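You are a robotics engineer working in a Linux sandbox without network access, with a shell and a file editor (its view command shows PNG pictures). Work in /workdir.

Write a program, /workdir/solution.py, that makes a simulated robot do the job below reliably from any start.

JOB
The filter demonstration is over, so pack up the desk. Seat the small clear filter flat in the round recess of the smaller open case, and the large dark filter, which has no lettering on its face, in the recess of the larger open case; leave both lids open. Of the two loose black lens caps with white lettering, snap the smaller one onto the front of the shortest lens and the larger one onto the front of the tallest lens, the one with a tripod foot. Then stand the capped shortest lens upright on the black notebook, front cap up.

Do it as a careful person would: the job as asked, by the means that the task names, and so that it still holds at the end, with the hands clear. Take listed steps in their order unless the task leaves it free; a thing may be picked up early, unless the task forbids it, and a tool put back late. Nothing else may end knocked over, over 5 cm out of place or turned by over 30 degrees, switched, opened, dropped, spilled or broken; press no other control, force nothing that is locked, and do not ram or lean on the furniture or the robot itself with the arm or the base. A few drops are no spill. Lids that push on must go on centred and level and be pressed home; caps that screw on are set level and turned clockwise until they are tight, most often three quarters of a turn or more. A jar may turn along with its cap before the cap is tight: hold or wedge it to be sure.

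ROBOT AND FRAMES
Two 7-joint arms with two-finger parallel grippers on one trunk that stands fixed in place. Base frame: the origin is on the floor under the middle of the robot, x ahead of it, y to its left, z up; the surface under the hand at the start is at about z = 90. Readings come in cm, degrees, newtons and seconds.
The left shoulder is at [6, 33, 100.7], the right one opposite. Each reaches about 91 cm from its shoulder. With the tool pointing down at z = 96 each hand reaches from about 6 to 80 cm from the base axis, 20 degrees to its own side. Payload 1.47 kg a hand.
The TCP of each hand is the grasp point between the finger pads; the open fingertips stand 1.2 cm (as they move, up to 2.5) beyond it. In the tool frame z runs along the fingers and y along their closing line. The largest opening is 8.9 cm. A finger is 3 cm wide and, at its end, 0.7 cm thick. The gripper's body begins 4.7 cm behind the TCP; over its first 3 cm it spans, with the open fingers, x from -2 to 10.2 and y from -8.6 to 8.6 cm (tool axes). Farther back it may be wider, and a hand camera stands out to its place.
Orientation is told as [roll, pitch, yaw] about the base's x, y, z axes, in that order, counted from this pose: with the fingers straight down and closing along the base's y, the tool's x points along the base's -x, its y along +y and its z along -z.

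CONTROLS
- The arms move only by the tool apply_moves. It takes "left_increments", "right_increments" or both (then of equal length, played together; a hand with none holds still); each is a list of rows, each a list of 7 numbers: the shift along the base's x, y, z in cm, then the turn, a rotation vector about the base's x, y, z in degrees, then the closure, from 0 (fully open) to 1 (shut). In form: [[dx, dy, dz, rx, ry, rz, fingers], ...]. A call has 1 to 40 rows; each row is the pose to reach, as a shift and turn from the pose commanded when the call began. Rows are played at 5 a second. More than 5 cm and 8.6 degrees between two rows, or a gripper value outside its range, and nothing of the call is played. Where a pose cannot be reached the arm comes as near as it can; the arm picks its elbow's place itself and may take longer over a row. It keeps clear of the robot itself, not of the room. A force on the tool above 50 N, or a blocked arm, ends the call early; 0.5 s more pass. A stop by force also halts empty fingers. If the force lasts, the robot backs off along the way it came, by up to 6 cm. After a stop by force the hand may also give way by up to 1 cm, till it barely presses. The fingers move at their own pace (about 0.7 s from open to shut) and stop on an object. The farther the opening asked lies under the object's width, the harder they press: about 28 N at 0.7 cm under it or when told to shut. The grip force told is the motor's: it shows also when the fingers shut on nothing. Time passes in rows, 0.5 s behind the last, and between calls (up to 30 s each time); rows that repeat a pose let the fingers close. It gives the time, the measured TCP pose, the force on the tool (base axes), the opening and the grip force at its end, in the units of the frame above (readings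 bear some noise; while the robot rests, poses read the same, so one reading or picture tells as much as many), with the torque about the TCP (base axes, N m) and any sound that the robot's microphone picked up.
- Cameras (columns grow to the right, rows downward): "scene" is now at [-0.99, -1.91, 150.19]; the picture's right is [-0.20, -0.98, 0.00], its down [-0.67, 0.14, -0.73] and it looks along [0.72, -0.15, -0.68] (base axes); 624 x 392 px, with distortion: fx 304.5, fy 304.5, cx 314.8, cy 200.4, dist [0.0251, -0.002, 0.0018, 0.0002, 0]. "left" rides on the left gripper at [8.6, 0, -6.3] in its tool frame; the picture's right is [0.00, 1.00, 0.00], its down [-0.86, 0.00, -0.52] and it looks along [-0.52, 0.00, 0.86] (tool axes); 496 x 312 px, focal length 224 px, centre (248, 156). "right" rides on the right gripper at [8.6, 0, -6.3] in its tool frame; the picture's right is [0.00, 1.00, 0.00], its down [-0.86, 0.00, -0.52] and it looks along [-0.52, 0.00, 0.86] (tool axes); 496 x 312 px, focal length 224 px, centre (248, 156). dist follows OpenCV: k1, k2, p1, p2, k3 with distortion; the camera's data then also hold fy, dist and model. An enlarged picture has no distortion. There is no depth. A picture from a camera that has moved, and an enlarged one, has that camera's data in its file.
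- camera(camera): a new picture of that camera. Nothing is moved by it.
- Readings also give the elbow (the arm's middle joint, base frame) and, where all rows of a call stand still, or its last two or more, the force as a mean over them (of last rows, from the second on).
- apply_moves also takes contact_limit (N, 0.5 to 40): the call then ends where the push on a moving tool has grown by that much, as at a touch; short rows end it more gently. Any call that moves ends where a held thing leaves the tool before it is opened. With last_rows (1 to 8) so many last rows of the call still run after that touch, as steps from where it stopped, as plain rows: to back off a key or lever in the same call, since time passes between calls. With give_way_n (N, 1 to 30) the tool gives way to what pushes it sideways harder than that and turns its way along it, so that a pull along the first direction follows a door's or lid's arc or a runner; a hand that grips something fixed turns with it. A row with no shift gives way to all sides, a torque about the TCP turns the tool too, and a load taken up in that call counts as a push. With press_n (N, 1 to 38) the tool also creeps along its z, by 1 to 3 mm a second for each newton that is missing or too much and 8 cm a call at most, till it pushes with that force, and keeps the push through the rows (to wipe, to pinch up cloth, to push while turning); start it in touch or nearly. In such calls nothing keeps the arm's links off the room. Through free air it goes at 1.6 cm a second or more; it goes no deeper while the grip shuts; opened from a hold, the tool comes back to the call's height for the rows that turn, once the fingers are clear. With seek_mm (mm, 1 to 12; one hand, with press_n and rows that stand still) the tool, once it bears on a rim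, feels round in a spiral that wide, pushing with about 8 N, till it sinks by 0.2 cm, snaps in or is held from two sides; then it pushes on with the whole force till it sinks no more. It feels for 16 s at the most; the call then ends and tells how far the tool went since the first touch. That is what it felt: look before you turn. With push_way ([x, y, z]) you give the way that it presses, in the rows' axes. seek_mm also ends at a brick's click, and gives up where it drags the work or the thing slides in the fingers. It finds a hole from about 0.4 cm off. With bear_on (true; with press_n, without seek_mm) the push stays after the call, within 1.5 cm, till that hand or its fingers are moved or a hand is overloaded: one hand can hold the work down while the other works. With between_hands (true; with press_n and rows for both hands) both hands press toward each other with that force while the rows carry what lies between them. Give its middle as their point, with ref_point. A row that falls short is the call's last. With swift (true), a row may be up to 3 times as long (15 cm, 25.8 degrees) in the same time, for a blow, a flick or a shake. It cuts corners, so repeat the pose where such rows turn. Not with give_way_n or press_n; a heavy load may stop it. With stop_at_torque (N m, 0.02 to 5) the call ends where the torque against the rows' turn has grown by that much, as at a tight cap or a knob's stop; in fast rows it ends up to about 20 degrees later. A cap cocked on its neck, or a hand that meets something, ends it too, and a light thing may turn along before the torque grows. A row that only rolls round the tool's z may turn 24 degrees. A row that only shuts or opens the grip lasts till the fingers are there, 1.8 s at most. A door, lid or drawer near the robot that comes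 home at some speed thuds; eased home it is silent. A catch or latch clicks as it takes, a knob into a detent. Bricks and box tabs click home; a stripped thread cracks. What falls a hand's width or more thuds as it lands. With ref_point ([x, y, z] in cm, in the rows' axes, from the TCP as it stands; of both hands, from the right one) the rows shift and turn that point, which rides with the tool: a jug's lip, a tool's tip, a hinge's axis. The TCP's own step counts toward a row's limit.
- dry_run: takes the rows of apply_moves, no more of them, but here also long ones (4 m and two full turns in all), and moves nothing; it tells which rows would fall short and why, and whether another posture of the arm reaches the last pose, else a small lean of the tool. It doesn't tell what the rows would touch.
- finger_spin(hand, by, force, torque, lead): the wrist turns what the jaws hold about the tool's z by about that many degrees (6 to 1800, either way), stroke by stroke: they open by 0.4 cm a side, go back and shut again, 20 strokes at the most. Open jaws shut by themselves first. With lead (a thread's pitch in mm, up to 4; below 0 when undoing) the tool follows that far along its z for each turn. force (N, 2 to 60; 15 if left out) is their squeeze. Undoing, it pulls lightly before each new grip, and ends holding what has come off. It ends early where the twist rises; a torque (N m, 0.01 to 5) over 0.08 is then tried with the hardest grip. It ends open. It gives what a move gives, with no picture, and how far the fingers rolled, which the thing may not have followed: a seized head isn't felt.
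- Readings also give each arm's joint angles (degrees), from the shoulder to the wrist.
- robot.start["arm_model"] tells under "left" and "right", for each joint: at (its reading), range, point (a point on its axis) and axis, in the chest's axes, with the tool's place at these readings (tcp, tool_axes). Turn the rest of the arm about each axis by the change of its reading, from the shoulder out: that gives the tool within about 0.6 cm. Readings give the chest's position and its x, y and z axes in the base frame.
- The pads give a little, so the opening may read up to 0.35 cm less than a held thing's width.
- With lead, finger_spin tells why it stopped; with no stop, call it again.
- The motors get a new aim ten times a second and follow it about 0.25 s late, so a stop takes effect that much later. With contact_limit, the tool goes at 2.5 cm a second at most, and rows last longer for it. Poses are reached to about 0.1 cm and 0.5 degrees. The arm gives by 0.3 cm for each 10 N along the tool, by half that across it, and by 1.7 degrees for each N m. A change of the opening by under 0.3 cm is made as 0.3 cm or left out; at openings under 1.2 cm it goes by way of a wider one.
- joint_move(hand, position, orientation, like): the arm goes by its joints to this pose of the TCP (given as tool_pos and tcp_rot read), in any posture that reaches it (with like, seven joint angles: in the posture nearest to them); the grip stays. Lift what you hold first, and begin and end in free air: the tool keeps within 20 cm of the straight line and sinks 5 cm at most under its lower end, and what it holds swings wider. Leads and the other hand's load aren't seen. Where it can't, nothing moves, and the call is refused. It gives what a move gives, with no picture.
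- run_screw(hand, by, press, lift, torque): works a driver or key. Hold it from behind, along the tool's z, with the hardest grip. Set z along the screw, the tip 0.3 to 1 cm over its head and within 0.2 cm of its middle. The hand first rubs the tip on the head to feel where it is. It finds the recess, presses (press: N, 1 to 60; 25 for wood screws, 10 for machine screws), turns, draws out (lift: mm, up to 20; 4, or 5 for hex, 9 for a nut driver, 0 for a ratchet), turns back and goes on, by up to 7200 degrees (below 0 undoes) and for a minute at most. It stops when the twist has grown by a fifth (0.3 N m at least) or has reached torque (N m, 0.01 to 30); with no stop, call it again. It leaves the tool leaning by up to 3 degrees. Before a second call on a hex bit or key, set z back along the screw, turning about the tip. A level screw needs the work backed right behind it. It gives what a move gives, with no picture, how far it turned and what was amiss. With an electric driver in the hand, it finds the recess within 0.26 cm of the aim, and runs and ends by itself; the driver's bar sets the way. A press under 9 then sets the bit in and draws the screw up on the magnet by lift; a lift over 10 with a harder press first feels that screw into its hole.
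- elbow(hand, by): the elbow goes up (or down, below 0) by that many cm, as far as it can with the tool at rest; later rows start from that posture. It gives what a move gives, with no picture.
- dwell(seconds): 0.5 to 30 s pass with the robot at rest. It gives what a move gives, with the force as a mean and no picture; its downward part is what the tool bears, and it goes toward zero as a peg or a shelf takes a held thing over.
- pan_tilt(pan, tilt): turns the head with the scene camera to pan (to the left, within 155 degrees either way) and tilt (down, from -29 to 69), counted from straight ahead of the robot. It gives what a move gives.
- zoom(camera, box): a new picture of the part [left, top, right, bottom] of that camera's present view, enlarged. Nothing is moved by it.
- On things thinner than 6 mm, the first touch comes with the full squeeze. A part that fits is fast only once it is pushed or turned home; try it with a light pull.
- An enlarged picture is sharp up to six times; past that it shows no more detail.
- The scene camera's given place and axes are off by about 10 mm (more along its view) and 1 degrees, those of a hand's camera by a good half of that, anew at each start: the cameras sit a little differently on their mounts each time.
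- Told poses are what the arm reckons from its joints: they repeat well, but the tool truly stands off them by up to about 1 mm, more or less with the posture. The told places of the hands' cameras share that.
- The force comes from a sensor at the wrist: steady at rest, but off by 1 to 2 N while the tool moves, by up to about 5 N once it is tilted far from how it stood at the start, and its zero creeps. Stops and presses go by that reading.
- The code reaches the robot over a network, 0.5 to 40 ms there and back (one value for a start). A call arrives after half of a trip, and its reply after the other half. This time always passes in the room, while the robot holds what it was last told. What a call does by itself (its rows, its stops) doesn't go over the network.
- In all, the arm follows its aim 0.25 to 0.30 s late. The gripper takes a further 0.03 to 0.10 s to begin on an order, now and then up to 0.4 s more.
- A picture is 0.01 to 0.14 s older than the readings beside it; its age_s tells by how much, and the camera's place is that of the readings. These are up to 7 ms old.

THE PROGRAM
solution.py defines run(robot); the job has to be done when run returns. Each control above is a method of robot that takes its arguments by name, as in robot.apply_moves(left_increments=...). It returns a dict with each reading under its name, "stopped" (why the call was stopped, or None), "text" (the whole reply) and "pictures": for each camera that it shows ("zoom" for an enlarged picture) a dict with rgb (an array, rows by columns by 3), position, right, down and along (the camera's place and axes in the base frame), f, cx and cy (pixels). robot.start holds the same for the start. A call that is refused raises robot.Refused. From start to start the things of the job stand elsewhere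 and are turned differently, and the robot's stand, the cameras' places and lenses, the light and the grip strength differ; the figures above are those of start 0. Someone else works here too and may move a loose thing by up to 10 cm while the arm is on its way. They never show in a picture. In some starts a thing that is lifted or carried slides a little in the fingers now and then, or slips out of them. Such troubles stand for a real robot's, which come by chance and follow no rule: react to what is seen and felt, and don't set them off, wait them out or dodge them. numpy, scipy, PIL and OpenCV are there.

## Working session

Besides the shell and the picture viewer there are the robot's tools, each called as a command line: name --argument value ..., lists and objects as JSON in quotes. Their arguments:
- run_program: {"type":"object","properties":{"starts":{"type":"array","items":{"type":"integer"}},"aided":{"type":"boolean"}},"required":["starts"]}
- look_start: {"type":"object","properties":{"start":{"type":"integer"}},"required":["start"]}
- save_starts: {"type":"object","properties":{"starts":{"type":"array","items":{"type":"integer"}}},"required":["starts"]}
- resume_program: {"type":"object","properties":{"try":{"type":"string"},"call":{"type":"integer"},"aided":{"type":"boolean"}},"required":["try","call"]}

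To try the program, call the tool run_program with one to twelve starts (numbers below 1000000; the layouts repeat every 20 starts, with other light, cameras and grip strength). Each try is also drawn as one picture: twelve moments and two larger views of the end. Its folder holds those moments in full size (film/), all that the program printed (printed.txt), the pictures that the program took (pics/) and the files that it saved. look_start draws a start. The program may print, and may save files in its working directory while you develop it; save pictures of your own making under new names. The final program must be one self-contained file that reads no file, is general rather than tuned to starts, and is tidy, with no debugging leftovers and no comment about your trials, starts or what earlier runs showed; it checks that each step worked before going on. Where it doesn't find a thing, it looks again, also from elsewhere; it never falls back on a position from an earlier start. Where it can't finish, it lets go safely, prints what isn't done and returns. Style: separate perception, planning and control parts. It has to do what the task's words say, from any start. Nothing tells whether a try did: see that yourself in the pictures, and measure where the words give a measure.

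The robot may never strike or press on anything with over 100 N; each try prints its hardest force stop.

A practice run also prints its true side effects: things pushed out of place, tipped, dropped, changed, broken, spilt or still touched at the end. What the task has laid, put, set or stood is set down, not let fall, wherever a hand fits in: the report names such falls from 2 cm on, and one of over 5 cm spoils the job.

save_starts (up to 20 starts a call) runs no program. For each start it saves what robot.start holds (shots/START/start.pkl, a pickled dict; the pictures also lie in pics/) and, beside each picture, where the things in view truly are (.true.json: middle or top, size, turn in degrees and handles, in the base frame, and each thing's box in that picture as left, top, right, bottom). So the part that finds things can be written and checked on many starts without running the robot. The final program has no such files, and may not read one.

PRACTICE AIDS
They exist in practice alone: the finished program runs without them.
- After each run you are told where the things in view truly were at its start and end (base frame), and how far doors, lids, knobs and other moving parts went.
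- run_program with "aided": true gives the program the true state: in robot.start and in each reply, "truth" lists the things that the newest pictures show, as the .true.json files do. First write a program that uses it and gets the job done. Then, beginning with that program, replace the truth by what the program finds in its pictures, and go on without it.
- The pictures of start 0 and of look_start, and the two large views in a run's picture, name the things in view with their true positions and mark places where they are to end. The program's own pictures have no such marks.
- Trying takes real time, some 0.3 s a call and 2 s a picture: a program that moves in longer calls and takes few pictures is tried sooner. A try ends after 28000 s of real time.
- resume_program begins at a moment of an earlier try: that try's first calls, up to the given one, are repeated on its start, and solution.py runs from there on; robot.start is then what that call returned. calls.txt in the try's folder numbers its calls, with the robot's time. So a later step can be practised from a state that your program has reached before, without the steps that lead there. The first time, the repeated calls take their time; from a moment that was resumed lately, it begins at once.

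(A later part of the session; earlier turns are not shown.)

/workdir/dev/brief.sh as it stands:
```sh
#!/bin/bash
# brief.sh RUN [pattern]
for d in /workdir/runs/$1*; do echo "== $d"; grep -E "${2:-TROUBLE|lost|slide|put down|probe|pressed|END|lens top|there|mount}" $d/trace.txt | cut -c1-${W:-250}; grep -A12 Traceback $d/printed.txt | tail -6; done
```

run_program --starts '[65,66,89]' --aided true

```text
start 65: the program ran to its end; ended at 1135 s after 746 calls; force stops 0; side effects: none; picture: runs/046_start65/film.png
truly, at the start (base frame, cm): 58mm UV filter middle [32.8, 3.6, 90.3], turned 166.0 degrees; 58mm UV filter case top [55.9, 14.8, 90.3], turned 65.0 degrees; 77mm polarizing filter middle [39.0, -3.0, 90.2], turned -90.0 degrees; 77mm polarizing filter case top [54.0, -3.0, 90.3], turned 90.0 degrees; standard prime lens middle [48.0, -16.0, 93.6], turned -90.0 degrees; telephoto zoom lens middle [52.0, 25.0, 101.5], turned -90.0 degrees; standard prime rear cap middle [48.0, -16.0, 90.7], turned -90.0 degrees; notebook middle [52.0, -33.0, 90.6], turned -90.0 degrees; standard lens focus ring middle [48.0, -16.0, 94.9], turned to 0.0 degrees (shut 0.0, open 110.0); standard prime front cap middle [37.0, -19.0, 90.4], turned -90.0 degrees; telephoto lens focus ring middle [52.0, 25.0, 107.3], turned to 0.0 degrees (shut 0.0, open 110.0); 77mm polarizer ring middle [39.0, -3.0, 90.6], turned to -0.0 degrees (shut 0.0, open 360.0); telephoto lens zoom ring middle [52.0, 25.0, 102.5], turned to 0.0 degrees (shut 0.0, open 80.0); 77mm polarizing filter case middle [54.0, -3.0, 90.4], turned 90.0 degrees; tripod collar middle [52.0, 23.6, 97.2], turned to 0.0 degrees (shut 0.0, open 90.0); telephoto zoom front cap middle [38.0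, 25.0, 90.4], turned -90.0 degrees
truly, at the end (base frame, cm): 58mm UV filter middle [32.8, 3.6, 90.3], turned 166.0 degrees; 58mm UV filter case top [57.4, 11.0, 90.3], turned 66.0 degrees; 77mm polarizing filter middle [54.0, -3.0, 90.5], turned -140.0 degrees; 77mm polarizing filter case top [54.0, -3.0, 90.3], turned 90.0 degrees; standard prime lens middle [52.2, -33.0, 94.9], turned -92.0 degrees; telephoto zoom lens middle [52.0, 24.7, 101.5], turned -90.0 degrees; standard prime rear cap middle [52.2, -33.0, 92.0], turned -92.0 degrees; notebook middle [52.0, -33.0, 90.6], turned -90.0 degrees
truly, parts that move: standard lens focus ring turns from 0 (shut) to 110 (open) degrees: 0 at the start, 0 to 0 on the way, 0 at the end; telephoto lens focus ring turns from 0 (shut) to 110 (open) degrees: 0 at the start, 0 to 0 on the way, 0 at the end; 77mm polarizer ring turns from 0 (shut) to 360 (open) degrees: -0 at the start, -0.8 to -0 on the way, -0.8 at the end; telephoto lens zoom ring turns from 0 (shut) to 80 (open) degrees: 0 at the start, 0 to 0 on the way, 0 at the end; tripod collar turns from 0 (shut) to 90 (open) degrees: 0 at the start, 0 to 0 on the way, 0 at the end; 77mm polarizing filter case lid turns from 0 (shut) to 175 (open) degrees: 175 at the start, 175 to 175 on the way, 175 at the end; 58mm UV filter case lid turns from 0 (shut) to 175 (open) degrees: 175 at the start, 175 to 175 on the way, 175 at the end; 58mm neutral density filter case lid turns from 0 (shut) to 175 (open) degrees: -0 at the start, -0 to -0 on the way, -0 at the end
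cpu 19 pics 100

start 66: the program ran to its end; ended at 2066 s after 1437 calls; force stops 0; side effects: tele cap on the floor; picture: runs/046_start66/film.png
truly, at the start (base frame, cm): 58mm UV filter middle [39.4, 10.6, 90.3], turned 168.0 degrees; 58mm UV filter case top [62.4, 14.8, 90.3], turned 168.0 degrees; 77mm polarizing filter middle [39.0, -8.0, 90.2], turned -90.0 degrees; 77mm polarizing filter case top [54.0, -8.0, 90.3], turned 90.0 degrees; standard prime lens middle [48.0, -21.0, 93.6], turned -90.0 degrees; telephoto zoom lens middle [52.0, 20.0, 101.5], turned -90.0 degrees; standard prime rear cap middle [48.0, -21.0, 90.7], turned -90.0 degrees; notebook middle [52.0, -38.0, 90.6], turned -90.0 degrees; telephoto lens focus ring middle [52.0, 20.0, 107.3], turned to 0.0 degrees (shut 0.0, open 110.0); telephoto lens zoom ring middle [52.0, 20.0, 102.5], turned to 0.0 degrees (shut 0.0, open 80.0); tripod collar middle [52.0, 18.6, 97.2], turned to 0.0 degrees (shut 0.0, open 90.0); telephoto zoom front cap middle [38.0, 20.0, 90.4], turned -90.0 degrees; 77mm polarizer ring middle [39.0, -8.0, 90.6], turned to -0.0 degrees (shut 0.0, open 360.0); standard lens focus ring middle [48.0, -21.0, 94.9], turned to 0.0 degrees (shut 0.0, open 110.0); standard prime front cap middle [37.0, -24.0, 90.4], turned -90.0 degrees
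truly, at the end (base frame, cm): 58mm UV filter middle [39.4, 10.6, 90.3], turned 168.0 degrees; 58mm UV filter case top [65.1, 14.7, 90.3], turned 169.0 degrees; 77mm polarizing filter middle [54.1, -8.0, 90.5], turned -100.0 degrees; 77mm polarizing filter case top [54.1, -8.1, 90.3], turned 90.0 degrees; standard prime lens middle [52.2, -38.1, 94.9], turned -93.0 degrees; telephoto zoom lens middle [52.0, 20.1, 101.5], turned -90.0 degrees; standard prime rear cap middle [52.2, -38.1, 92.0], turned -93.0 degrees; notebook middle [52.0, -38.0, 90.6], turned -90.0 degrees
truly, parts that move: telephoto lens focus ring turns from 0 (shut) to 110 (open) degrees: 0 at the start, 0 to 0 on the way, 0 at the end; telephoto lens zoom ring turns from 0 (shut) to 80 (open) degrees: 0 at the start, 0 to 0 on the way, 0 at the end; tripod collar turns from 0 (shut) to 90 (open) degrees: 0 at the start, 0 to 0 on the way, 0 at the end; 77mm polarizer ring turns from 0 (shut) to 360 (open) degrees: -0 at the start, -0 to 1.7 on the way, 1.7 at the end; standard lens focus ring turns from 0 (shut) to 110 (open) degrees: 0 at the start, 0 to 0 on the way, 0 at the end; 77mm polarizing filter case lid turns from 0 (shut) to 175 (open) degrees: 175 at the start, 175 to 175 on the way, 175 at the end; 58mm UV filter case lid turns from 0 (shut) to 175 (open) degrees: 175 at the start, 175 to 175 on the way, 175 at the end; 58mm neutral density filter case lid turns from 0 (shut) to 175 (open) degrees: -0 at the start, -0 to -0 on the way, -0 at the end
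cpu 54 pics 321

start 89: the program ran to its end; ended at 1230 s after 820 calls; force stops 0; side effects: none; picture: runs/046_start89/film.png
truly, at the start (base frame, cm): 58mm UV filter middle [18.3, 47.3, 90.3], turned 4.0 degrees; 58mm UV filter case top [30.8, 71.1, 90.3], turned 175.0 degrees; 77mm polarizing filter middle [33.2, 36.1, 90.2], turned -45.0 degrees; 77mm polarizing filter case top [43.8, 46.7, 90.3], turned 135.0 degrees; standard prime lens middle [48.8, 33.2, 93.6], turned -45.0 degrees; telephoto zoom lens middle [22.6, 65.0, 101.5], turned -45.0 degrees; standard prime rear cap middle [48.8, 33.2, 90.7], turned -45.0 degrees; notebook middle [65.0, 23.7, 90.6], turned -142.0 degrees; telephoto lens focus ring middle [22.6, 65.0, 107.3], turned to 0.0 degrees (shut 0.0, open 110.0); telephoto lens zoom ring middle [22.6, 65.0, 102.5], turned to 0.0 degrees (shut 0.0, open 80.0); tripod collar middle [23.6, 64.1, 97.2], turned to 0.0 degrees (shut 0.0, open 90.0); telephoto zoom rear cap middle [22.6, 65.1, 90.7], turned -45.0 degrees; telephoto zoom front cap middle [12.7, 55.2, 90.4], turned -45.0 degrees; 58mm UV filter case middle [30.8, 71.0, 90.4], turned 175.0 degrees; 58mm UV filter case lid middle [31.5, 78.9, 90.5], turned to 175.0 degrees (shut 0.0, open 175.0); standard prime front cap middle [43.1, 23.3, 90.4], turned -45.0 degrees
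truly, at the end (base frame, cm): 58mm UV filter middle [24.4, 40.4, 90.3], turned 4.0 degrees; 58mm UV filter case top [34.6, 72.7, 90.3], turned 176.0 degrees; 77mm polarizing filter middle [43.9, 46.6, 90.5], turned -69.0 degrees; 77mm polarizing filter case top [43.9, 46.6, 90.3], turned 135.0 degrees; standard prime lens middle [65.1, 23.7, 94.9], turned -44.0 degrees; telephoto zoom lens middle [22.8, 65.2, 101.5], turned -45.0 degrees; standard prime rear cap middle [65.1, 23.7, 92.0], turned -44.0 degrees; notebook middle [65.0, 23.7, 90.6], turned -142.0 degrees; telephoto zoom front cap middle [22.8, 65.1, 112.3], turned -8.0 degrees; telephoto lens focus ring middle [22.8, 65.1, 107.3], turned to 0.0 degrees (shut 0.0, open 110.0); telephoto lens zoom ring middle [22.8, 65.2, 102.5], turned to 0.0 degrees (shut 0.0, open 80.0); tripod collar middle [23.8, 64.2, 97.2], turned to 0.0 degrees (shut 0.0, open 90.0); telephoto zoom rear cap middle [22.8, 65.2, 90.7], turned -45.0 degrees
truly, parts that move: telephoto lens focus ring turns from 0 (shut) to 110 (open) degrees: 0 at the start, 0 to 0 on the way, 0 at the end; telephoto lens zoom ring turns from 0 (shut) to 80 (open) degrees: 0 at the start, 0 to 0 on the way, 0 at the end; tripod collar turns from 0 (shut) to 90 (open) degrees: 0 at the start, 0 to 0 on the way, 0 at the end; 58mm UV filter case lid turns from 0 (shut) to 175 (open) degrees: 175 at the start, 175 to 175 on the way, 175 at the end; standard lens focus ring turns from 0 (shut) to 110 (open) degrees: 0 at the start, 0 to 0 on the way, 0 at the end; 77mm polarizing filter case lid turns from 0 (shut) to 175 (open) degrees: 175 at the start, 175 to 175 on the way, 175 at the end; 77mm polarizer ring turns from 0 (shut) to 360 (open)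 degrees: -0 at the start, -0.3 to -0 on the way, -0.1 at the end; 58mm neutral density filter case lid turns from 0 (shut) to 175 (open) degrees: -0 at the start, -0 to -0 on the way, -0 at the end
cpu 21 pics 116
```

```bash
cd /workdir; ls runs | tail -8; cat dev/b.sh; dev/b.sh 046 'TROUBLE|END|pressed|fell|light pull|lifted off|TEST|straight|foot'
```

```text
043_start65
043_start66
043_start89
044_start65
045_start65
046_start65
046_start66
046_start89
#!/bin/bash
W=${W:-260} /workdir/dev/brief.sh $1 "${2:-TROUBLE|END|probe|pressed|fell|put down|on top|slide}" | sed 's/; the commanded pose.*//; s/clear filter/CF/g; s/dark filter/DF/g; s/ arm did not arrive: stopped in row//; s/  */ /g; s#/workdir/runs/##'
== 046_start65
12s #1 foot 273.00 0.11 273.00 0.11
20s #2 foot 270.00 0.30 270.00 0.19
130s #16 foot 270.00 0.57 270.00 0.27
149s #20 foot 270.00 1.11 270.00 0.54
255s #28 pressed small cap [48.1 -16.0 t0 z96.1 y-92.0] 20 snap None 0.18 short lens [48.1 -16.0 t0 z90.8 y-90.0]
270s #28 light pull 3.20 []
276s #28 TEST first small cap [48.0 -15.9 t0 z96.1 y-92.0] True
301s #30 light pull 3.10 []
306s #30 TEST second small cap [48.0 -15.9 t0 z96.1 y-92.0] True
319s #31 foot 270.00 1.51 270.00 0.41
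430s #38 pressed large cap [52.0 24.9 t0 z112.0 y-86.0] 20 snap None 0.16 tall lens [52.0 24.9 t0 z90.8 y-90.0]
442s #38 light pull 0.20 ['pop']
444s #38 TROUBLE the large cap did not snap on
466s #39 foot 270.00 1.92 270.00 0.40
568s #46 pressed large cap [52.0 24.8 t0 z112.0 y-106.0] 20 snap None 0.15 tall lens [52.0 24.8 t0 z90.8 y-90.0]
569s #46 TEST first large cap [52.0 24.8 t0 z112.0 y-106.0] True
596s #48 light pull 0.20 ['pop']
638s #52 foot 270.00 2.30 270.00 0.38
739s #59 pressed large cap [52.0 24.7 t0 z112.0 y-116.0] 17 snap None 0.14 tall lens [52.0 24.7 t0 z90.8 y-90.0]
741s #59 TEST second large cap [52.0 24.7 t0 z112.0 y-116.0] True
746s #60 foot 270.00 2.62 270.00 0.32
798s #67 TROUBLE test: not lowered
798s #67 TROUBLE test: no place
798s #67 TROUBLE test: no place
803s #67 put straight down DF [54.1 -2.9 t1 z90.3 y-109.0]
867s #73 foot 270.00 3.24 273.00 0.73
883s #76 foot 270.00 3.56 270.00 0.32
925s #80 foot 270.00 3.91 270.00 0.36
944s #83 foot 270.00 4.25 270.00 0.34
961s #86 foot 270.00 4.57 270.00 0.32
END CF: [-24.6 -7.4 -0.1] t0/0 z[90.0, 90.7] | DF: [0. 0. 0.1] t0/0 z[90.3, 90.8] | small cap: [0. 0. 2.9] t0/0 z[97.4, 98.2] | large cap: [ 0. 0. 10.8] t0/0 z[112.0, 112.7] | short lens: [0.2 0. 4.3] t0/0 z[92.1, 97.6]
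== 046_start66
11s #1 foot 270.00 0.31 270.00 0.31
19s #2 foot 270.00 0.52 270.00 0.21
21s #3 foot 270.00 0.73 273.00 0.23
130s #17 foot 270.00 1.04 270.00 0.31
255s #27 pressed small cap [47.9 -20.8 t0 z96.1 y-91.0] 20 snap None 0.16 short lens [47.9 -20.8 t0 z90.8 y-90.0]
266s #27 light pull 2.90 []
273s #27 TEST first small cap [47.9 -20.9 t0 z96.1 y-91.0] True
297s #29 light pull 3.10 []
302s #29 TEST second small cap [48.1 -20.9 t0 z96.1 y-91.0] True
315s #30 foot 270.00 1.29 270.00 0.25
433s #37 pressed large cap [52.0 20.1 t0 z112.0 y-84.0] 20 snap None 0.15 tall lens [52.0 20.1 t0 z90.8 y-90.0]
444s #37 light pull -0.10 ['pop']
446s #37 TROUBLE the large cap did not snap on
448s #37 TROUBLE the left 6 (left hand): the held thing left the tool
448s #37 fell large cap [52.0 20.1 t1 z115.8 y-84.0] [42.3 20. 90. ] [ 42.3 20. 117.8]
459s #40 foot 270.00 1.96 270.00 0.67
463s #41 foot 270.00 2.23 273.00 0.28
469s #42 foot 270.00 2.52 267.00 0.32
472s #43 foot 270.00 2.52 192.00 0.00
519s #53 TROUBLE not found: large cap
541s #56 foot 270.00 3.21 270.00 0.69
545s #57 foot 270.00 3.48 270.00 0.27
551s #58 foot 270.00 3.93 267.00 0.48
554s #59 foot 270.00 3.93 195.00 0.00
597s #69 TROUBLE not found: large cap
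618s #72 foot 270.00 4.60 270.00 0.67
621s #73 foot 270.00 4.88 270.00 0.28
627s #74 foot 270.00 5.65 270.00 0.78
643s #78 foot 270.00 5.65 273.00 0.00
646s #79 foot 270.00 5.84 261.00 0.33
674s #85 TROUBLE not found: large cap
704s #90 foot 270.00 6.54 270.00 0.70
708s #91 foot 270.00 6.82 273.00 0.28
714s #92 foot 270.00 7.11 267.00 0.33
718s #93 foot 270.00 7.11 192.00 0.00
761s #103 TROUBLE not found: large cap
794s #108 foot 270.00 7.80 270.00 0.69
798s #109 foot 270.00 8.08 270.00 0.29
804s #110 foot 270.00 8.42 267.00 0.37
808s #111 foot 270.00 8.42 195.00 0.00
850s #121 TROUBLE not found: large cap
886s #127 foot 270.00 8.70 273.00 0.28
892s #128 foot 270.00 9.48 270.00 0.78
910s #132 foot 270.00 9.48 273.00 0.00
913s #133 foot 270.00 9.68 261.00 0.33
941s #139 TROUBLE not found: large cap
941s #139 TEST first large cap [52.0 20.1 t1 z115.8 y-84.0] False
951s #140 foot 270.00 10.36 270.00 0.67
956s #141 foot 270.00 10.64 270.00 0.29
962s #142 foot 270.00 10.97 267.00 0.38
965s #143 foot 270.00 10.97 198.00 0.00
1006s #153 TROUBLE not found: large cap
1017s #154 foot 270.00 11.65 270.00 0.68
1021s #155 foot 270.00 11.93 270.00 0.28
1026s #156 foot 270.00 12.67 270.00 0.74
1040s #160 foot 270.00 12.67 273.00 0.00
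1043s #161 foot 270.00 12.81 261.00 0.32
1072s #167 TROUBLE not found: large cap
1081s #168 foot 270.00 13.52 270.00 0.70
1084s #169 foot 270.00 13.79 270.00 0.27
1090s #170 foot 270.00 14.11 270.00 0.32
1093s #171 foot 270.00 14.11 195.00 0.00
1107s #174 foot 270.00 14.83 267.00 0.76
1142s #181 TROUBLE not found: large cap
1158s #183 foot 270.00 15.10 270.00 0.27
1164s #184 foot 270.00 15.58 267.00 0.49
1167s #185 foot 270.00 15.58 198.00 0.00
1211s #195 TROUBLE not found: large cap
1220s #196 foot 270.00 16.32 270.00 0.74
1224s #197 foot 270.00 16.61 273.00 0.29
1229s #198 foot 270.00 17.38 270.00 0.77
1244s #202 foot 270.00 17.38 273.00 0.00
1247s #203 foot 270.00 17.45 261.00 0.26
1275s #209 TROUBLE not found: large cap
1286s #210 foot 270.00 18.08 270.00 0.63
1292s #211 foot 270.00 18.35 270.00 0.27
1297s #212 foot 270.00 18.63 267.00 0.30
1300s #213 foot 270.00 18.63 192.00 0.00
1345s #223 TROUBLE not found: large cap
1357s #224 foot 270.00 19.34 270.00 0.70
1362s #225 foot 270.00 19.62 270.00 0.29
1368s #226 foot 270.00 20.00 267.00 0.40
1370s #227 foot 270.00 20.00 195.00 0.00
1411s #237 TROUBLE not found: large cap
1423s #238 foot 270.00 20.69 270.00 0.69
1428s #239 foot 270.00 20.97 270.00 0.28
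1433s #240 foot 270.00 21.74 270.00 0.77
1450s #244 foot 270.00 21.74 273.00 0.00
1453s #245 foot 270.00 21.88 261.00 0.31
1481s #251 TROUBLE not found: large cap
1481s #251 TEST second large cap [52.0 20.1 t1 z115.8 y-84.0] False
1531s #258 TROUBLE the right 6 (right hand): the held thing left the tool
1531s #258 fell DF [41.7 -8.4 t0 z90.0 y-93.0] [51.7 -9.3 90. ] [51.7 -9.3 96. ]
1571s #265 foot 270.00 22.49 270.00 0.61
1583s #267 TROUBLE the small case could not be measured
1588s #268 foot 270.00 23.10 270.00 0.61
1606s #271 foot 270.00 23.49 267.00 0.40
1650s #275 foot 270.00 24.05 270.00 0.56
1664s #278 foot 270.00 24.46 267.00 0.41
1681s #281 foot 270.00 24.85 267.00 0.40
1698s #284 foot 270.00 25.15 267.00 0.34
1744s #288 TROUBLE test: not lowered
1744s #288 TROUBLE test: no place
1744s #288 TROUBLE test: no place
1748s #288 put straight down DF [54.0 -7.9 t1 z90.3 y-100.0]
1777s #290 TROUBLE the right 7 (right hand): the held thing left the tool
1777s #290 fell DF [47.9 -8.2 t8 z89.9 y-97.0] [42.3 -8. 90. ] [42.3 -8. 95.8]
1868s #301 foot 270.00 25.68 270.00 0.53
END CF: [-25.7 -4.1 -0.1] t0/0 z[90.0, 90.7] | DF: [0. 0.1 0.1] t0/0 z[90.3, 90.8] | small cap: [0. 0. 2.9] t0/0 z[97.4, 98.2] | large cap: [ 0. 0. 14.7] t1/0 z[115.8, 116.6] | short lens: [ 0.2 -0.1 4.3] t0/0 z[92.1, 97.6]
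== 046_start89
26s #5 foot 0.00 0.00 0.00 0.00
29s #6 foot 321.00 -0.09 111.00 0.00
96s #13 foot 315.00 0.16 315.00 0.26
111s #16 foot 315.00 0.75 315.00 0.59
113s #17 foot 315.00 1.39 318.00 0.74
225s #25 pressed small cap [49.1 33.3 t0 z96.1 y-41.0] 20 snap None 0.14 short lens [49.1 33.3 t0 z90.8 y-45.0]
240s #25 light pull 3.10 []
247s #25 TEST first small cap [48.7 33.3 t0 z96.1 y-41.0] True
272s #27 light pull 3.00 []
277s #27 TEST second small cap [48.7 33.3 t0 z96.1 y-41.0] True
283s #28 foot 315.00 1.70 315.00 0.30
298s #31 foot 315.00 1.72 315.00 0.02
384s #35 pressed large cap [22.7 65.1 t0 z112.0 y-46.0] 20 snap None 0.13 tall lens [22.7 65.1 t0 z90.8 y-45.0]
396s #35 light pull 0.40 ['pop']
398s #35 TROUBLE the large cap did not snap on
420s #36 foot 315.00 2.02 177.00 0.39
517s #43 lifted off 0
523s #43 pressed large cap [22.8 65.1 t0 z112.0 y-17.0] 20 snap None 0.23 tall lens [22.8 65.1 t0 z90.8 y-45.0]
525s #43 TEST first large cap [22.8 65.1 t0 z112.0 y-17.0] True
555s #45 light pull 0.20 []
596s #49 foot 315.00 2.33 189.00 0.33
610s #52 foot 315.00 2.33 45.00 0.00
698s #56 pressed large cap [22.8 65.1 t0 z112.0 y-8.0] 20 snap None 0.14 tall lens [22.8 65.2 t0 z90.8 y-45.0]
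700s #56 TEST second large cap [22.8 65.1 t0 z112.0 y-8.0] True
706s #57 foot 315.00 2.36 315.00 0.03
755s #64 TROUBLE test: not lowered
755s #64 TROUBLE test: no place
755s #64 TROUBLE test: no place
760s #64 put straight down DF [43.8 46.7 t0 z90.3 y-62.0]
806s #67 foot 315.00 2.80 315.00 0.44
822s #70 foot 318.00 3.56 318.00 0.85
839s #73 foot 318.00 3.54 114.00 0.00
882s #77 foot 318.00 4.35 318.00 0.81
901s #80 foot 318.00 4.36 315.00 0.02
918s #83 foot 318.00 4.36 312.00 0.04
934s #86 foot 318.00 4.77 315.00 0.43
969s #90 TROUBLE the DF does not meet the large case where it should
969s #90 fell DF [43.7 46.4 t2 z90.3 y-71.0] [43.9 46.6 90. ] [43.9 46.6 93.8]
1016s #93 foot 318.00 5.16 315.00 0.44
1032s #96 foot 318.00 5.98 318.00 0.82
1048s #99 foot 318.00 5.98 315.00 0.02
1065s #102 foot 318.00 5.98 312.00 0.04
1081s #105 foot 318.00 6.40 315.00 0.45
END CF: [-10.2 -32.3 -0.1] t0/0 z[90.0, 90.7] | DF: [0.1 0. 0.1] t0/0 z[90.3, 90.8] | small cap: [0. 0. 2.9] t0/0 z[97.4, 98.2] | large cap: [ 0. -0.1 10.8] t0/0 z[112.0, 112.7] | short lens: [0.1 0. 4.3] t0/0 z[92.1, 97.6]
```

```bash
cd /workdir; wc -l src/*.py; cat src/f_job.py
```

```text
   108 src/a_head.py
   213 src/b1_views.py
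   544 src/b2_things.py
   470 src/c_plan.py
   180 src/d_control.py
   500 src/e_hand.py
   261 src/f_job.py
  2276 total
# ======================================================================================
# The job
# ======================================================================================

class Job:
    ATTEMPTS = 8
    LOOKOUTS = ((-35, 45), (5, 45), (45, 45), (70, 30), (-10, 30), (-60, 33))
    LEANS, STEEP_LEANS = (0, 8, 14), (22, 30, 38)

    def __init__(self, robot):
        self.link, self.desk = Link(robot), (desk := Desk())
        self.filters = [(desk["clear filter"], desk["small case"]), (desk["dark filter"], desk["large case"])]
        self.caps = [(desk["small cap"], desk["short lens"]), (desk["large cap"], desk["tall lens"])]
        self.head = Camera(self.link, "scene")
        self.hands = [Hand(self.link, side, self.desk) for side in ("left", "right")]
        self.failures, self.troubled, self.misses, self.reasons = 0, False, {}, {}

    # ---- finding and measuring ----

    def use(self, hand):
        """Only one hand works at a time; the other waits at its side."""
        for other in self.hands:
            if other is not hand:
                other.park()
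        return hand

    def hands_for(self, thing):
        return sorted(self.hands, key=lambda h: h.planner.distance(thing.at) + 5 * h.parked + 12 * (not h.calibrated))

    def look_with_head(self):
        self.use(None)
        view = self.head.zoom()
        for hand in self.hands:
            arm = hand.arm
            column = [(*(arm.kinematics.shoulder - drop * UP), 8.5) for drop in (0, 8, 16, 24)]
            view.cover(ball_hulls(np.vstack([arm.kinematics.link_balls(arm.joints),
                                             hand_balls(arm.pose, arm.gap)[::3], column])))
        self.desk.take_in(view, 3.5)

    def survey(self, *wanted):
        """Looks where missing things last were, then with the head, then with each hand from several places."""
        def missing():
            return [thing.name for thing in wanted if not thing.found]

        for thing in wanted:
            if thing.lost:
                self.use(self.hands_for(thing)[0]).overview(thing.at)
        if missing():
            self.look_with_head()
        for hand, (outward, farthest) in product(self.hands, self.LOOKOUTS):
            if missing():
                self.use(hand).overview(hand.direction(outward + (0, 14, -14)[self.failures % 3]), farthest)
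        if missing():
            raise Trouble("not found: " + ", ".join(missing()))

    def ready(self, hand):
        """Puts a hand to work once the lenses in its way are known; the first time, its camera is calibrated."""
        self.survey(self.desk["tall lens"], self.desk["short lens"])
        self.use(hand)
        if not hand.calibrated:
            def effort(thing):
                return abs(hand.planner.distance(thing.at) - 42) + 10 * self.misses.get(thing.name, 0)

            low = [t for t in self.desk.standing() if t.shape.height < 1 and t.found and not self.desk.filled(t)]
            if not low:
                raise Trouble("there is nothing to calibrate a camera on")
            target = min(low, key=lambda t: effort(t) + {"large case": 0, "small case": 8}.get(t.name, 25))
            level = min(low, key=lambda t: effort(t) + 30 * (t.kind != "cap"))
            hand.overview(target.at)
            if not self.desk.felt:
                self.desk.set_height(hand.feel_desk(target.at))
            self.misses[target.name] = self.misses.get(target.name, 0) + 1
            hand.calibrate(target, level)
            self.misses = {}
        return hand

    def measure(self, thing):
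        self.survey(thing)
        first, second = self.hands_for(thing)
        hand = self.ready(second if self.failures % 3 == 2 and second.planner.distance(thing.at) < 68 else first)
        hand.overview(thing.at)
        if thing.kind != "book":
            thing.lost = thing.fallen and thing not in self.desk.seen
            hand.measure(thing)
        note("yaw", thing, thing.yaw, level=1)

    # ---- making ready ----

    def get_bearings(self):
        desk = self.desk
        things = [thing for thing in desk.things if thing.name not in ("spare lens", "clear filter")]
        self.survey(*things)
        for hand in self.hands:
            if any(hand is min(self.hands, key=lambda h: h.planner.distance(thing.at)) for thing in things):
                self.ready(hand)
        self.measure(desk["tall lens"])
        self.find_foot(desk["tall lens"])

    def find_foot(self, lens):
        """From above, a lens hides its tripod foot; it is looked at from all round till that has shown plainly."""
        hand = self.ready(self.hands_for(lens)[0])
        outward = bearing(lens.at - hand.arm.kinematics.shoulder)
        for turn in (180, 0, 130, -130, 50, -50):
            if lens.foot_votes.max() < 1.5 * FOOT_KNOWN:
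                hand.overview(lens.at + 13 * heading(outward + turn))

    def take(self, thing, stations, leans=LEANS):
        """Picks a thing up with the hand that has the best station, upright if it can; None if there is none."""
        for size in leans:
            options = [(station.merit - 0.3 * hand.parked - (not hand.calibrated), hand, station)
                       for hand, lean in product(self.hands, {-size, size})
                       if (station := stations(hand.planner, lean))]
            if options:
                _, hand, station = max(options, key=lambda option: option[0])
                note("plan", thing.name, hand.side, station, level=1)
                self.ready(hand).pick(thing, station)
                return hand
        return None

    def take_anyhow(self, thing):
        hand = self.take(thing, lambda planner, lean: planner.pick_station(thing, lean), self.LEANS + self.STEEP_LEANS)
        if not hand:
            raise Trouble(f"neither hand can take the {thing.name}")
        return hand

    def turn_over(self, cap):
        """Passes a cap from one hand to the other, which lays it down the other way up."""
        meeting = np.array([42.0, 0.0, self.desk.height + 36])
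        self.look_with_head()
        giver, near = self.take_anyhow(cap), (meeting + cap.at) / 2
        taker = next(hand for hand in self.hands if hand is not giver)
        taker.take_over(giver, meeting)
        giver.turn_upright()
        taker.turn_upright()
        self.use(taker).put_down(near)

    def lay_flat(self, thing):
        """Measures a thing; one that lies face down or loose on something else is first laid on the bare desk."""
        for base in landing_places(self.desk, thing) if thing.fallen else ():
            hand = self.use(self.hands_for(base)[0])
            if hand.take_off(thing, base):
                if thing.host:
                    return
                hand.put_down(thing.at)
                break
        self.measure(thing)
        if thing.face_down:
            self.turn_over(thing)
            self.measure(thing)
        elif not self.desk.lies_flat(thing):
            self.take_anyhow(thing).put_down(thing.at)
            self.measure(thing)
        thing.fell_from = None

    def free_cases(self):
        """Slides empty cases a little where they lie on one another or leave the hand no room.

        The upper one goes first, since the lower one would carry it along."""
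        pairs, planners = [pair for pair in self.filters if not pair[0].host], [hand.planner for hand in self.hands]
        for slides_made in range(5):
            for _, case in pairs:
                expected, case.doubt = case.at, max(case.doubt, 1.0)
                self.measure(case)
                if slides_made:
                    case.slid = case.slid + flat(case.at - expected)
            slides = [(gain + 10 * case.at[2], case, shift) for disc, case in pairs
                      for gain, shift in helpful_slides(self.desk, planners, case, disc)[:6]]
            for _, case, shift in sorted(slides, key=lambda slide: -slide[0]):
                options = [(hand, station) for hand in self.hands
                           if (station := hand.planner.slide_station(case, shift))]
                if options:
                    hand, station = max(options, key=lambda option: option[1].merit - abs(option[1].grip.lean) / 15)
                    note("slide", case, shift.round(1), case.slid.round(1), hand.side, station)
                    self.ready(hand).slide(case, station, shift)
                    break
            else:
                return

    # ---- the steps ----

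    def fetch(self, thing, host):
        """Brings a thing down onto its host; gives the hand that holds it there."""
        if self.failures and host.kind == "case":
            self.free_cases()
        self.measure(host)
        self.lay_flat(thing)
        hand = self.take(thing, lambda planner, lean: planner.transfer(thing, host, lean))
        if not hand:
            way = flat(host.at - thing.at)
            self.take_anyhow(thing).put_down(thing.at + min(15, norm(way)) * unit(way))
            raise Trouble(f"neither hand could take the {thing.name} straight to the {host.name}")
        hand.lower_onto(host, hand.carry_to(host))
        return hand

    def put(self, thing, host):
        """Sets a thing on its host and finishes it there; where that fails, it counts as fallen."""
        if thing.fallen:
            self.lay_flat(thing)
        if thing.host is host:
            return
        hand = self.fetch(thing, host)
        hand.let_go(host)
        try:
            {"case": self.check_seat, "lens": self.snap_on, "book": self.check_stand}[host.kind](hand, thing, host)
        except Trouble:
            if not thing.held:
                self.desk.lose(thing, thing.at)
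            raise
        hand.draw_back()

    def check_seat(self, hand, disc, case):
        if hand.feel_riding(disc, case) > (0.095 if self.failures < 4 else 0.15):
            hand.take_back(disc)
            raise Trouble(f"the {disc.name} did not lie flat in its recess")

    def snap_on(self, hand, cap, lens):
        if not hand.snap(cap, lens):
            hand.take_back(cap)
        if hand.held:
            raise Trouble(f"the {cap.name} did not snap on")

    def check_stand(self, hand, lens, book):
        hand.draw_back()
        met = hand.feel_height(flat(lens.at) + (book.top[2] + lens.shape.height + CAP_HEIGHT) * UP, UP, TOUCH_GAP)
        note("lens top", met)
        if met is None or not -0.25 < met < 0.5:
            raise Trouble(f"the {lens.name} does not stand capped on the {book.name}")

    def attempt(self, step, *things):
        """Repeats a step till it works; after any trouble the hands are freed and things are looked at anew."""
        self.failures = 0
        while self.failures < self.ATTEMPTS:
            try:
                for hand in self.hands if self.troubled else ():
                    hand.come_free()
                self.troubled = False
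                step(*things)
                return
            except Trouble as trouble:
                note("TROUBLE", trouble, level=1)
                self.reasons[things[0] if things else None] = trouble
                self.failures, self.troubled = self.failures + 1, True

    def do(self):
        desk, last = self.desk, (self.desk["short lens"], self.desk["notebook"])
        self.attempt(self.get_bearings)
        for name in ("large cap", "small cap", "dark filter"):
            self.attempt(self.lay_flat, desk[name])
        self.attempt(self.free_cases)
        for pair in self.filters + self.caps:
            self.attempt(self.put, *pair)
        if desk["small cap"].host:
            self.attempt(self.put, *last)
        self.attempt(self.use, None)
        for thing, host in self.filters + self.caps + [last]:
            if thing.host is not host:
                print(f"Not done: putting the {thing.name} on the {host.name}; {self.reasons.get(thing, 'not begun')}.")


def run(robot):
    Job(robot).do()
```

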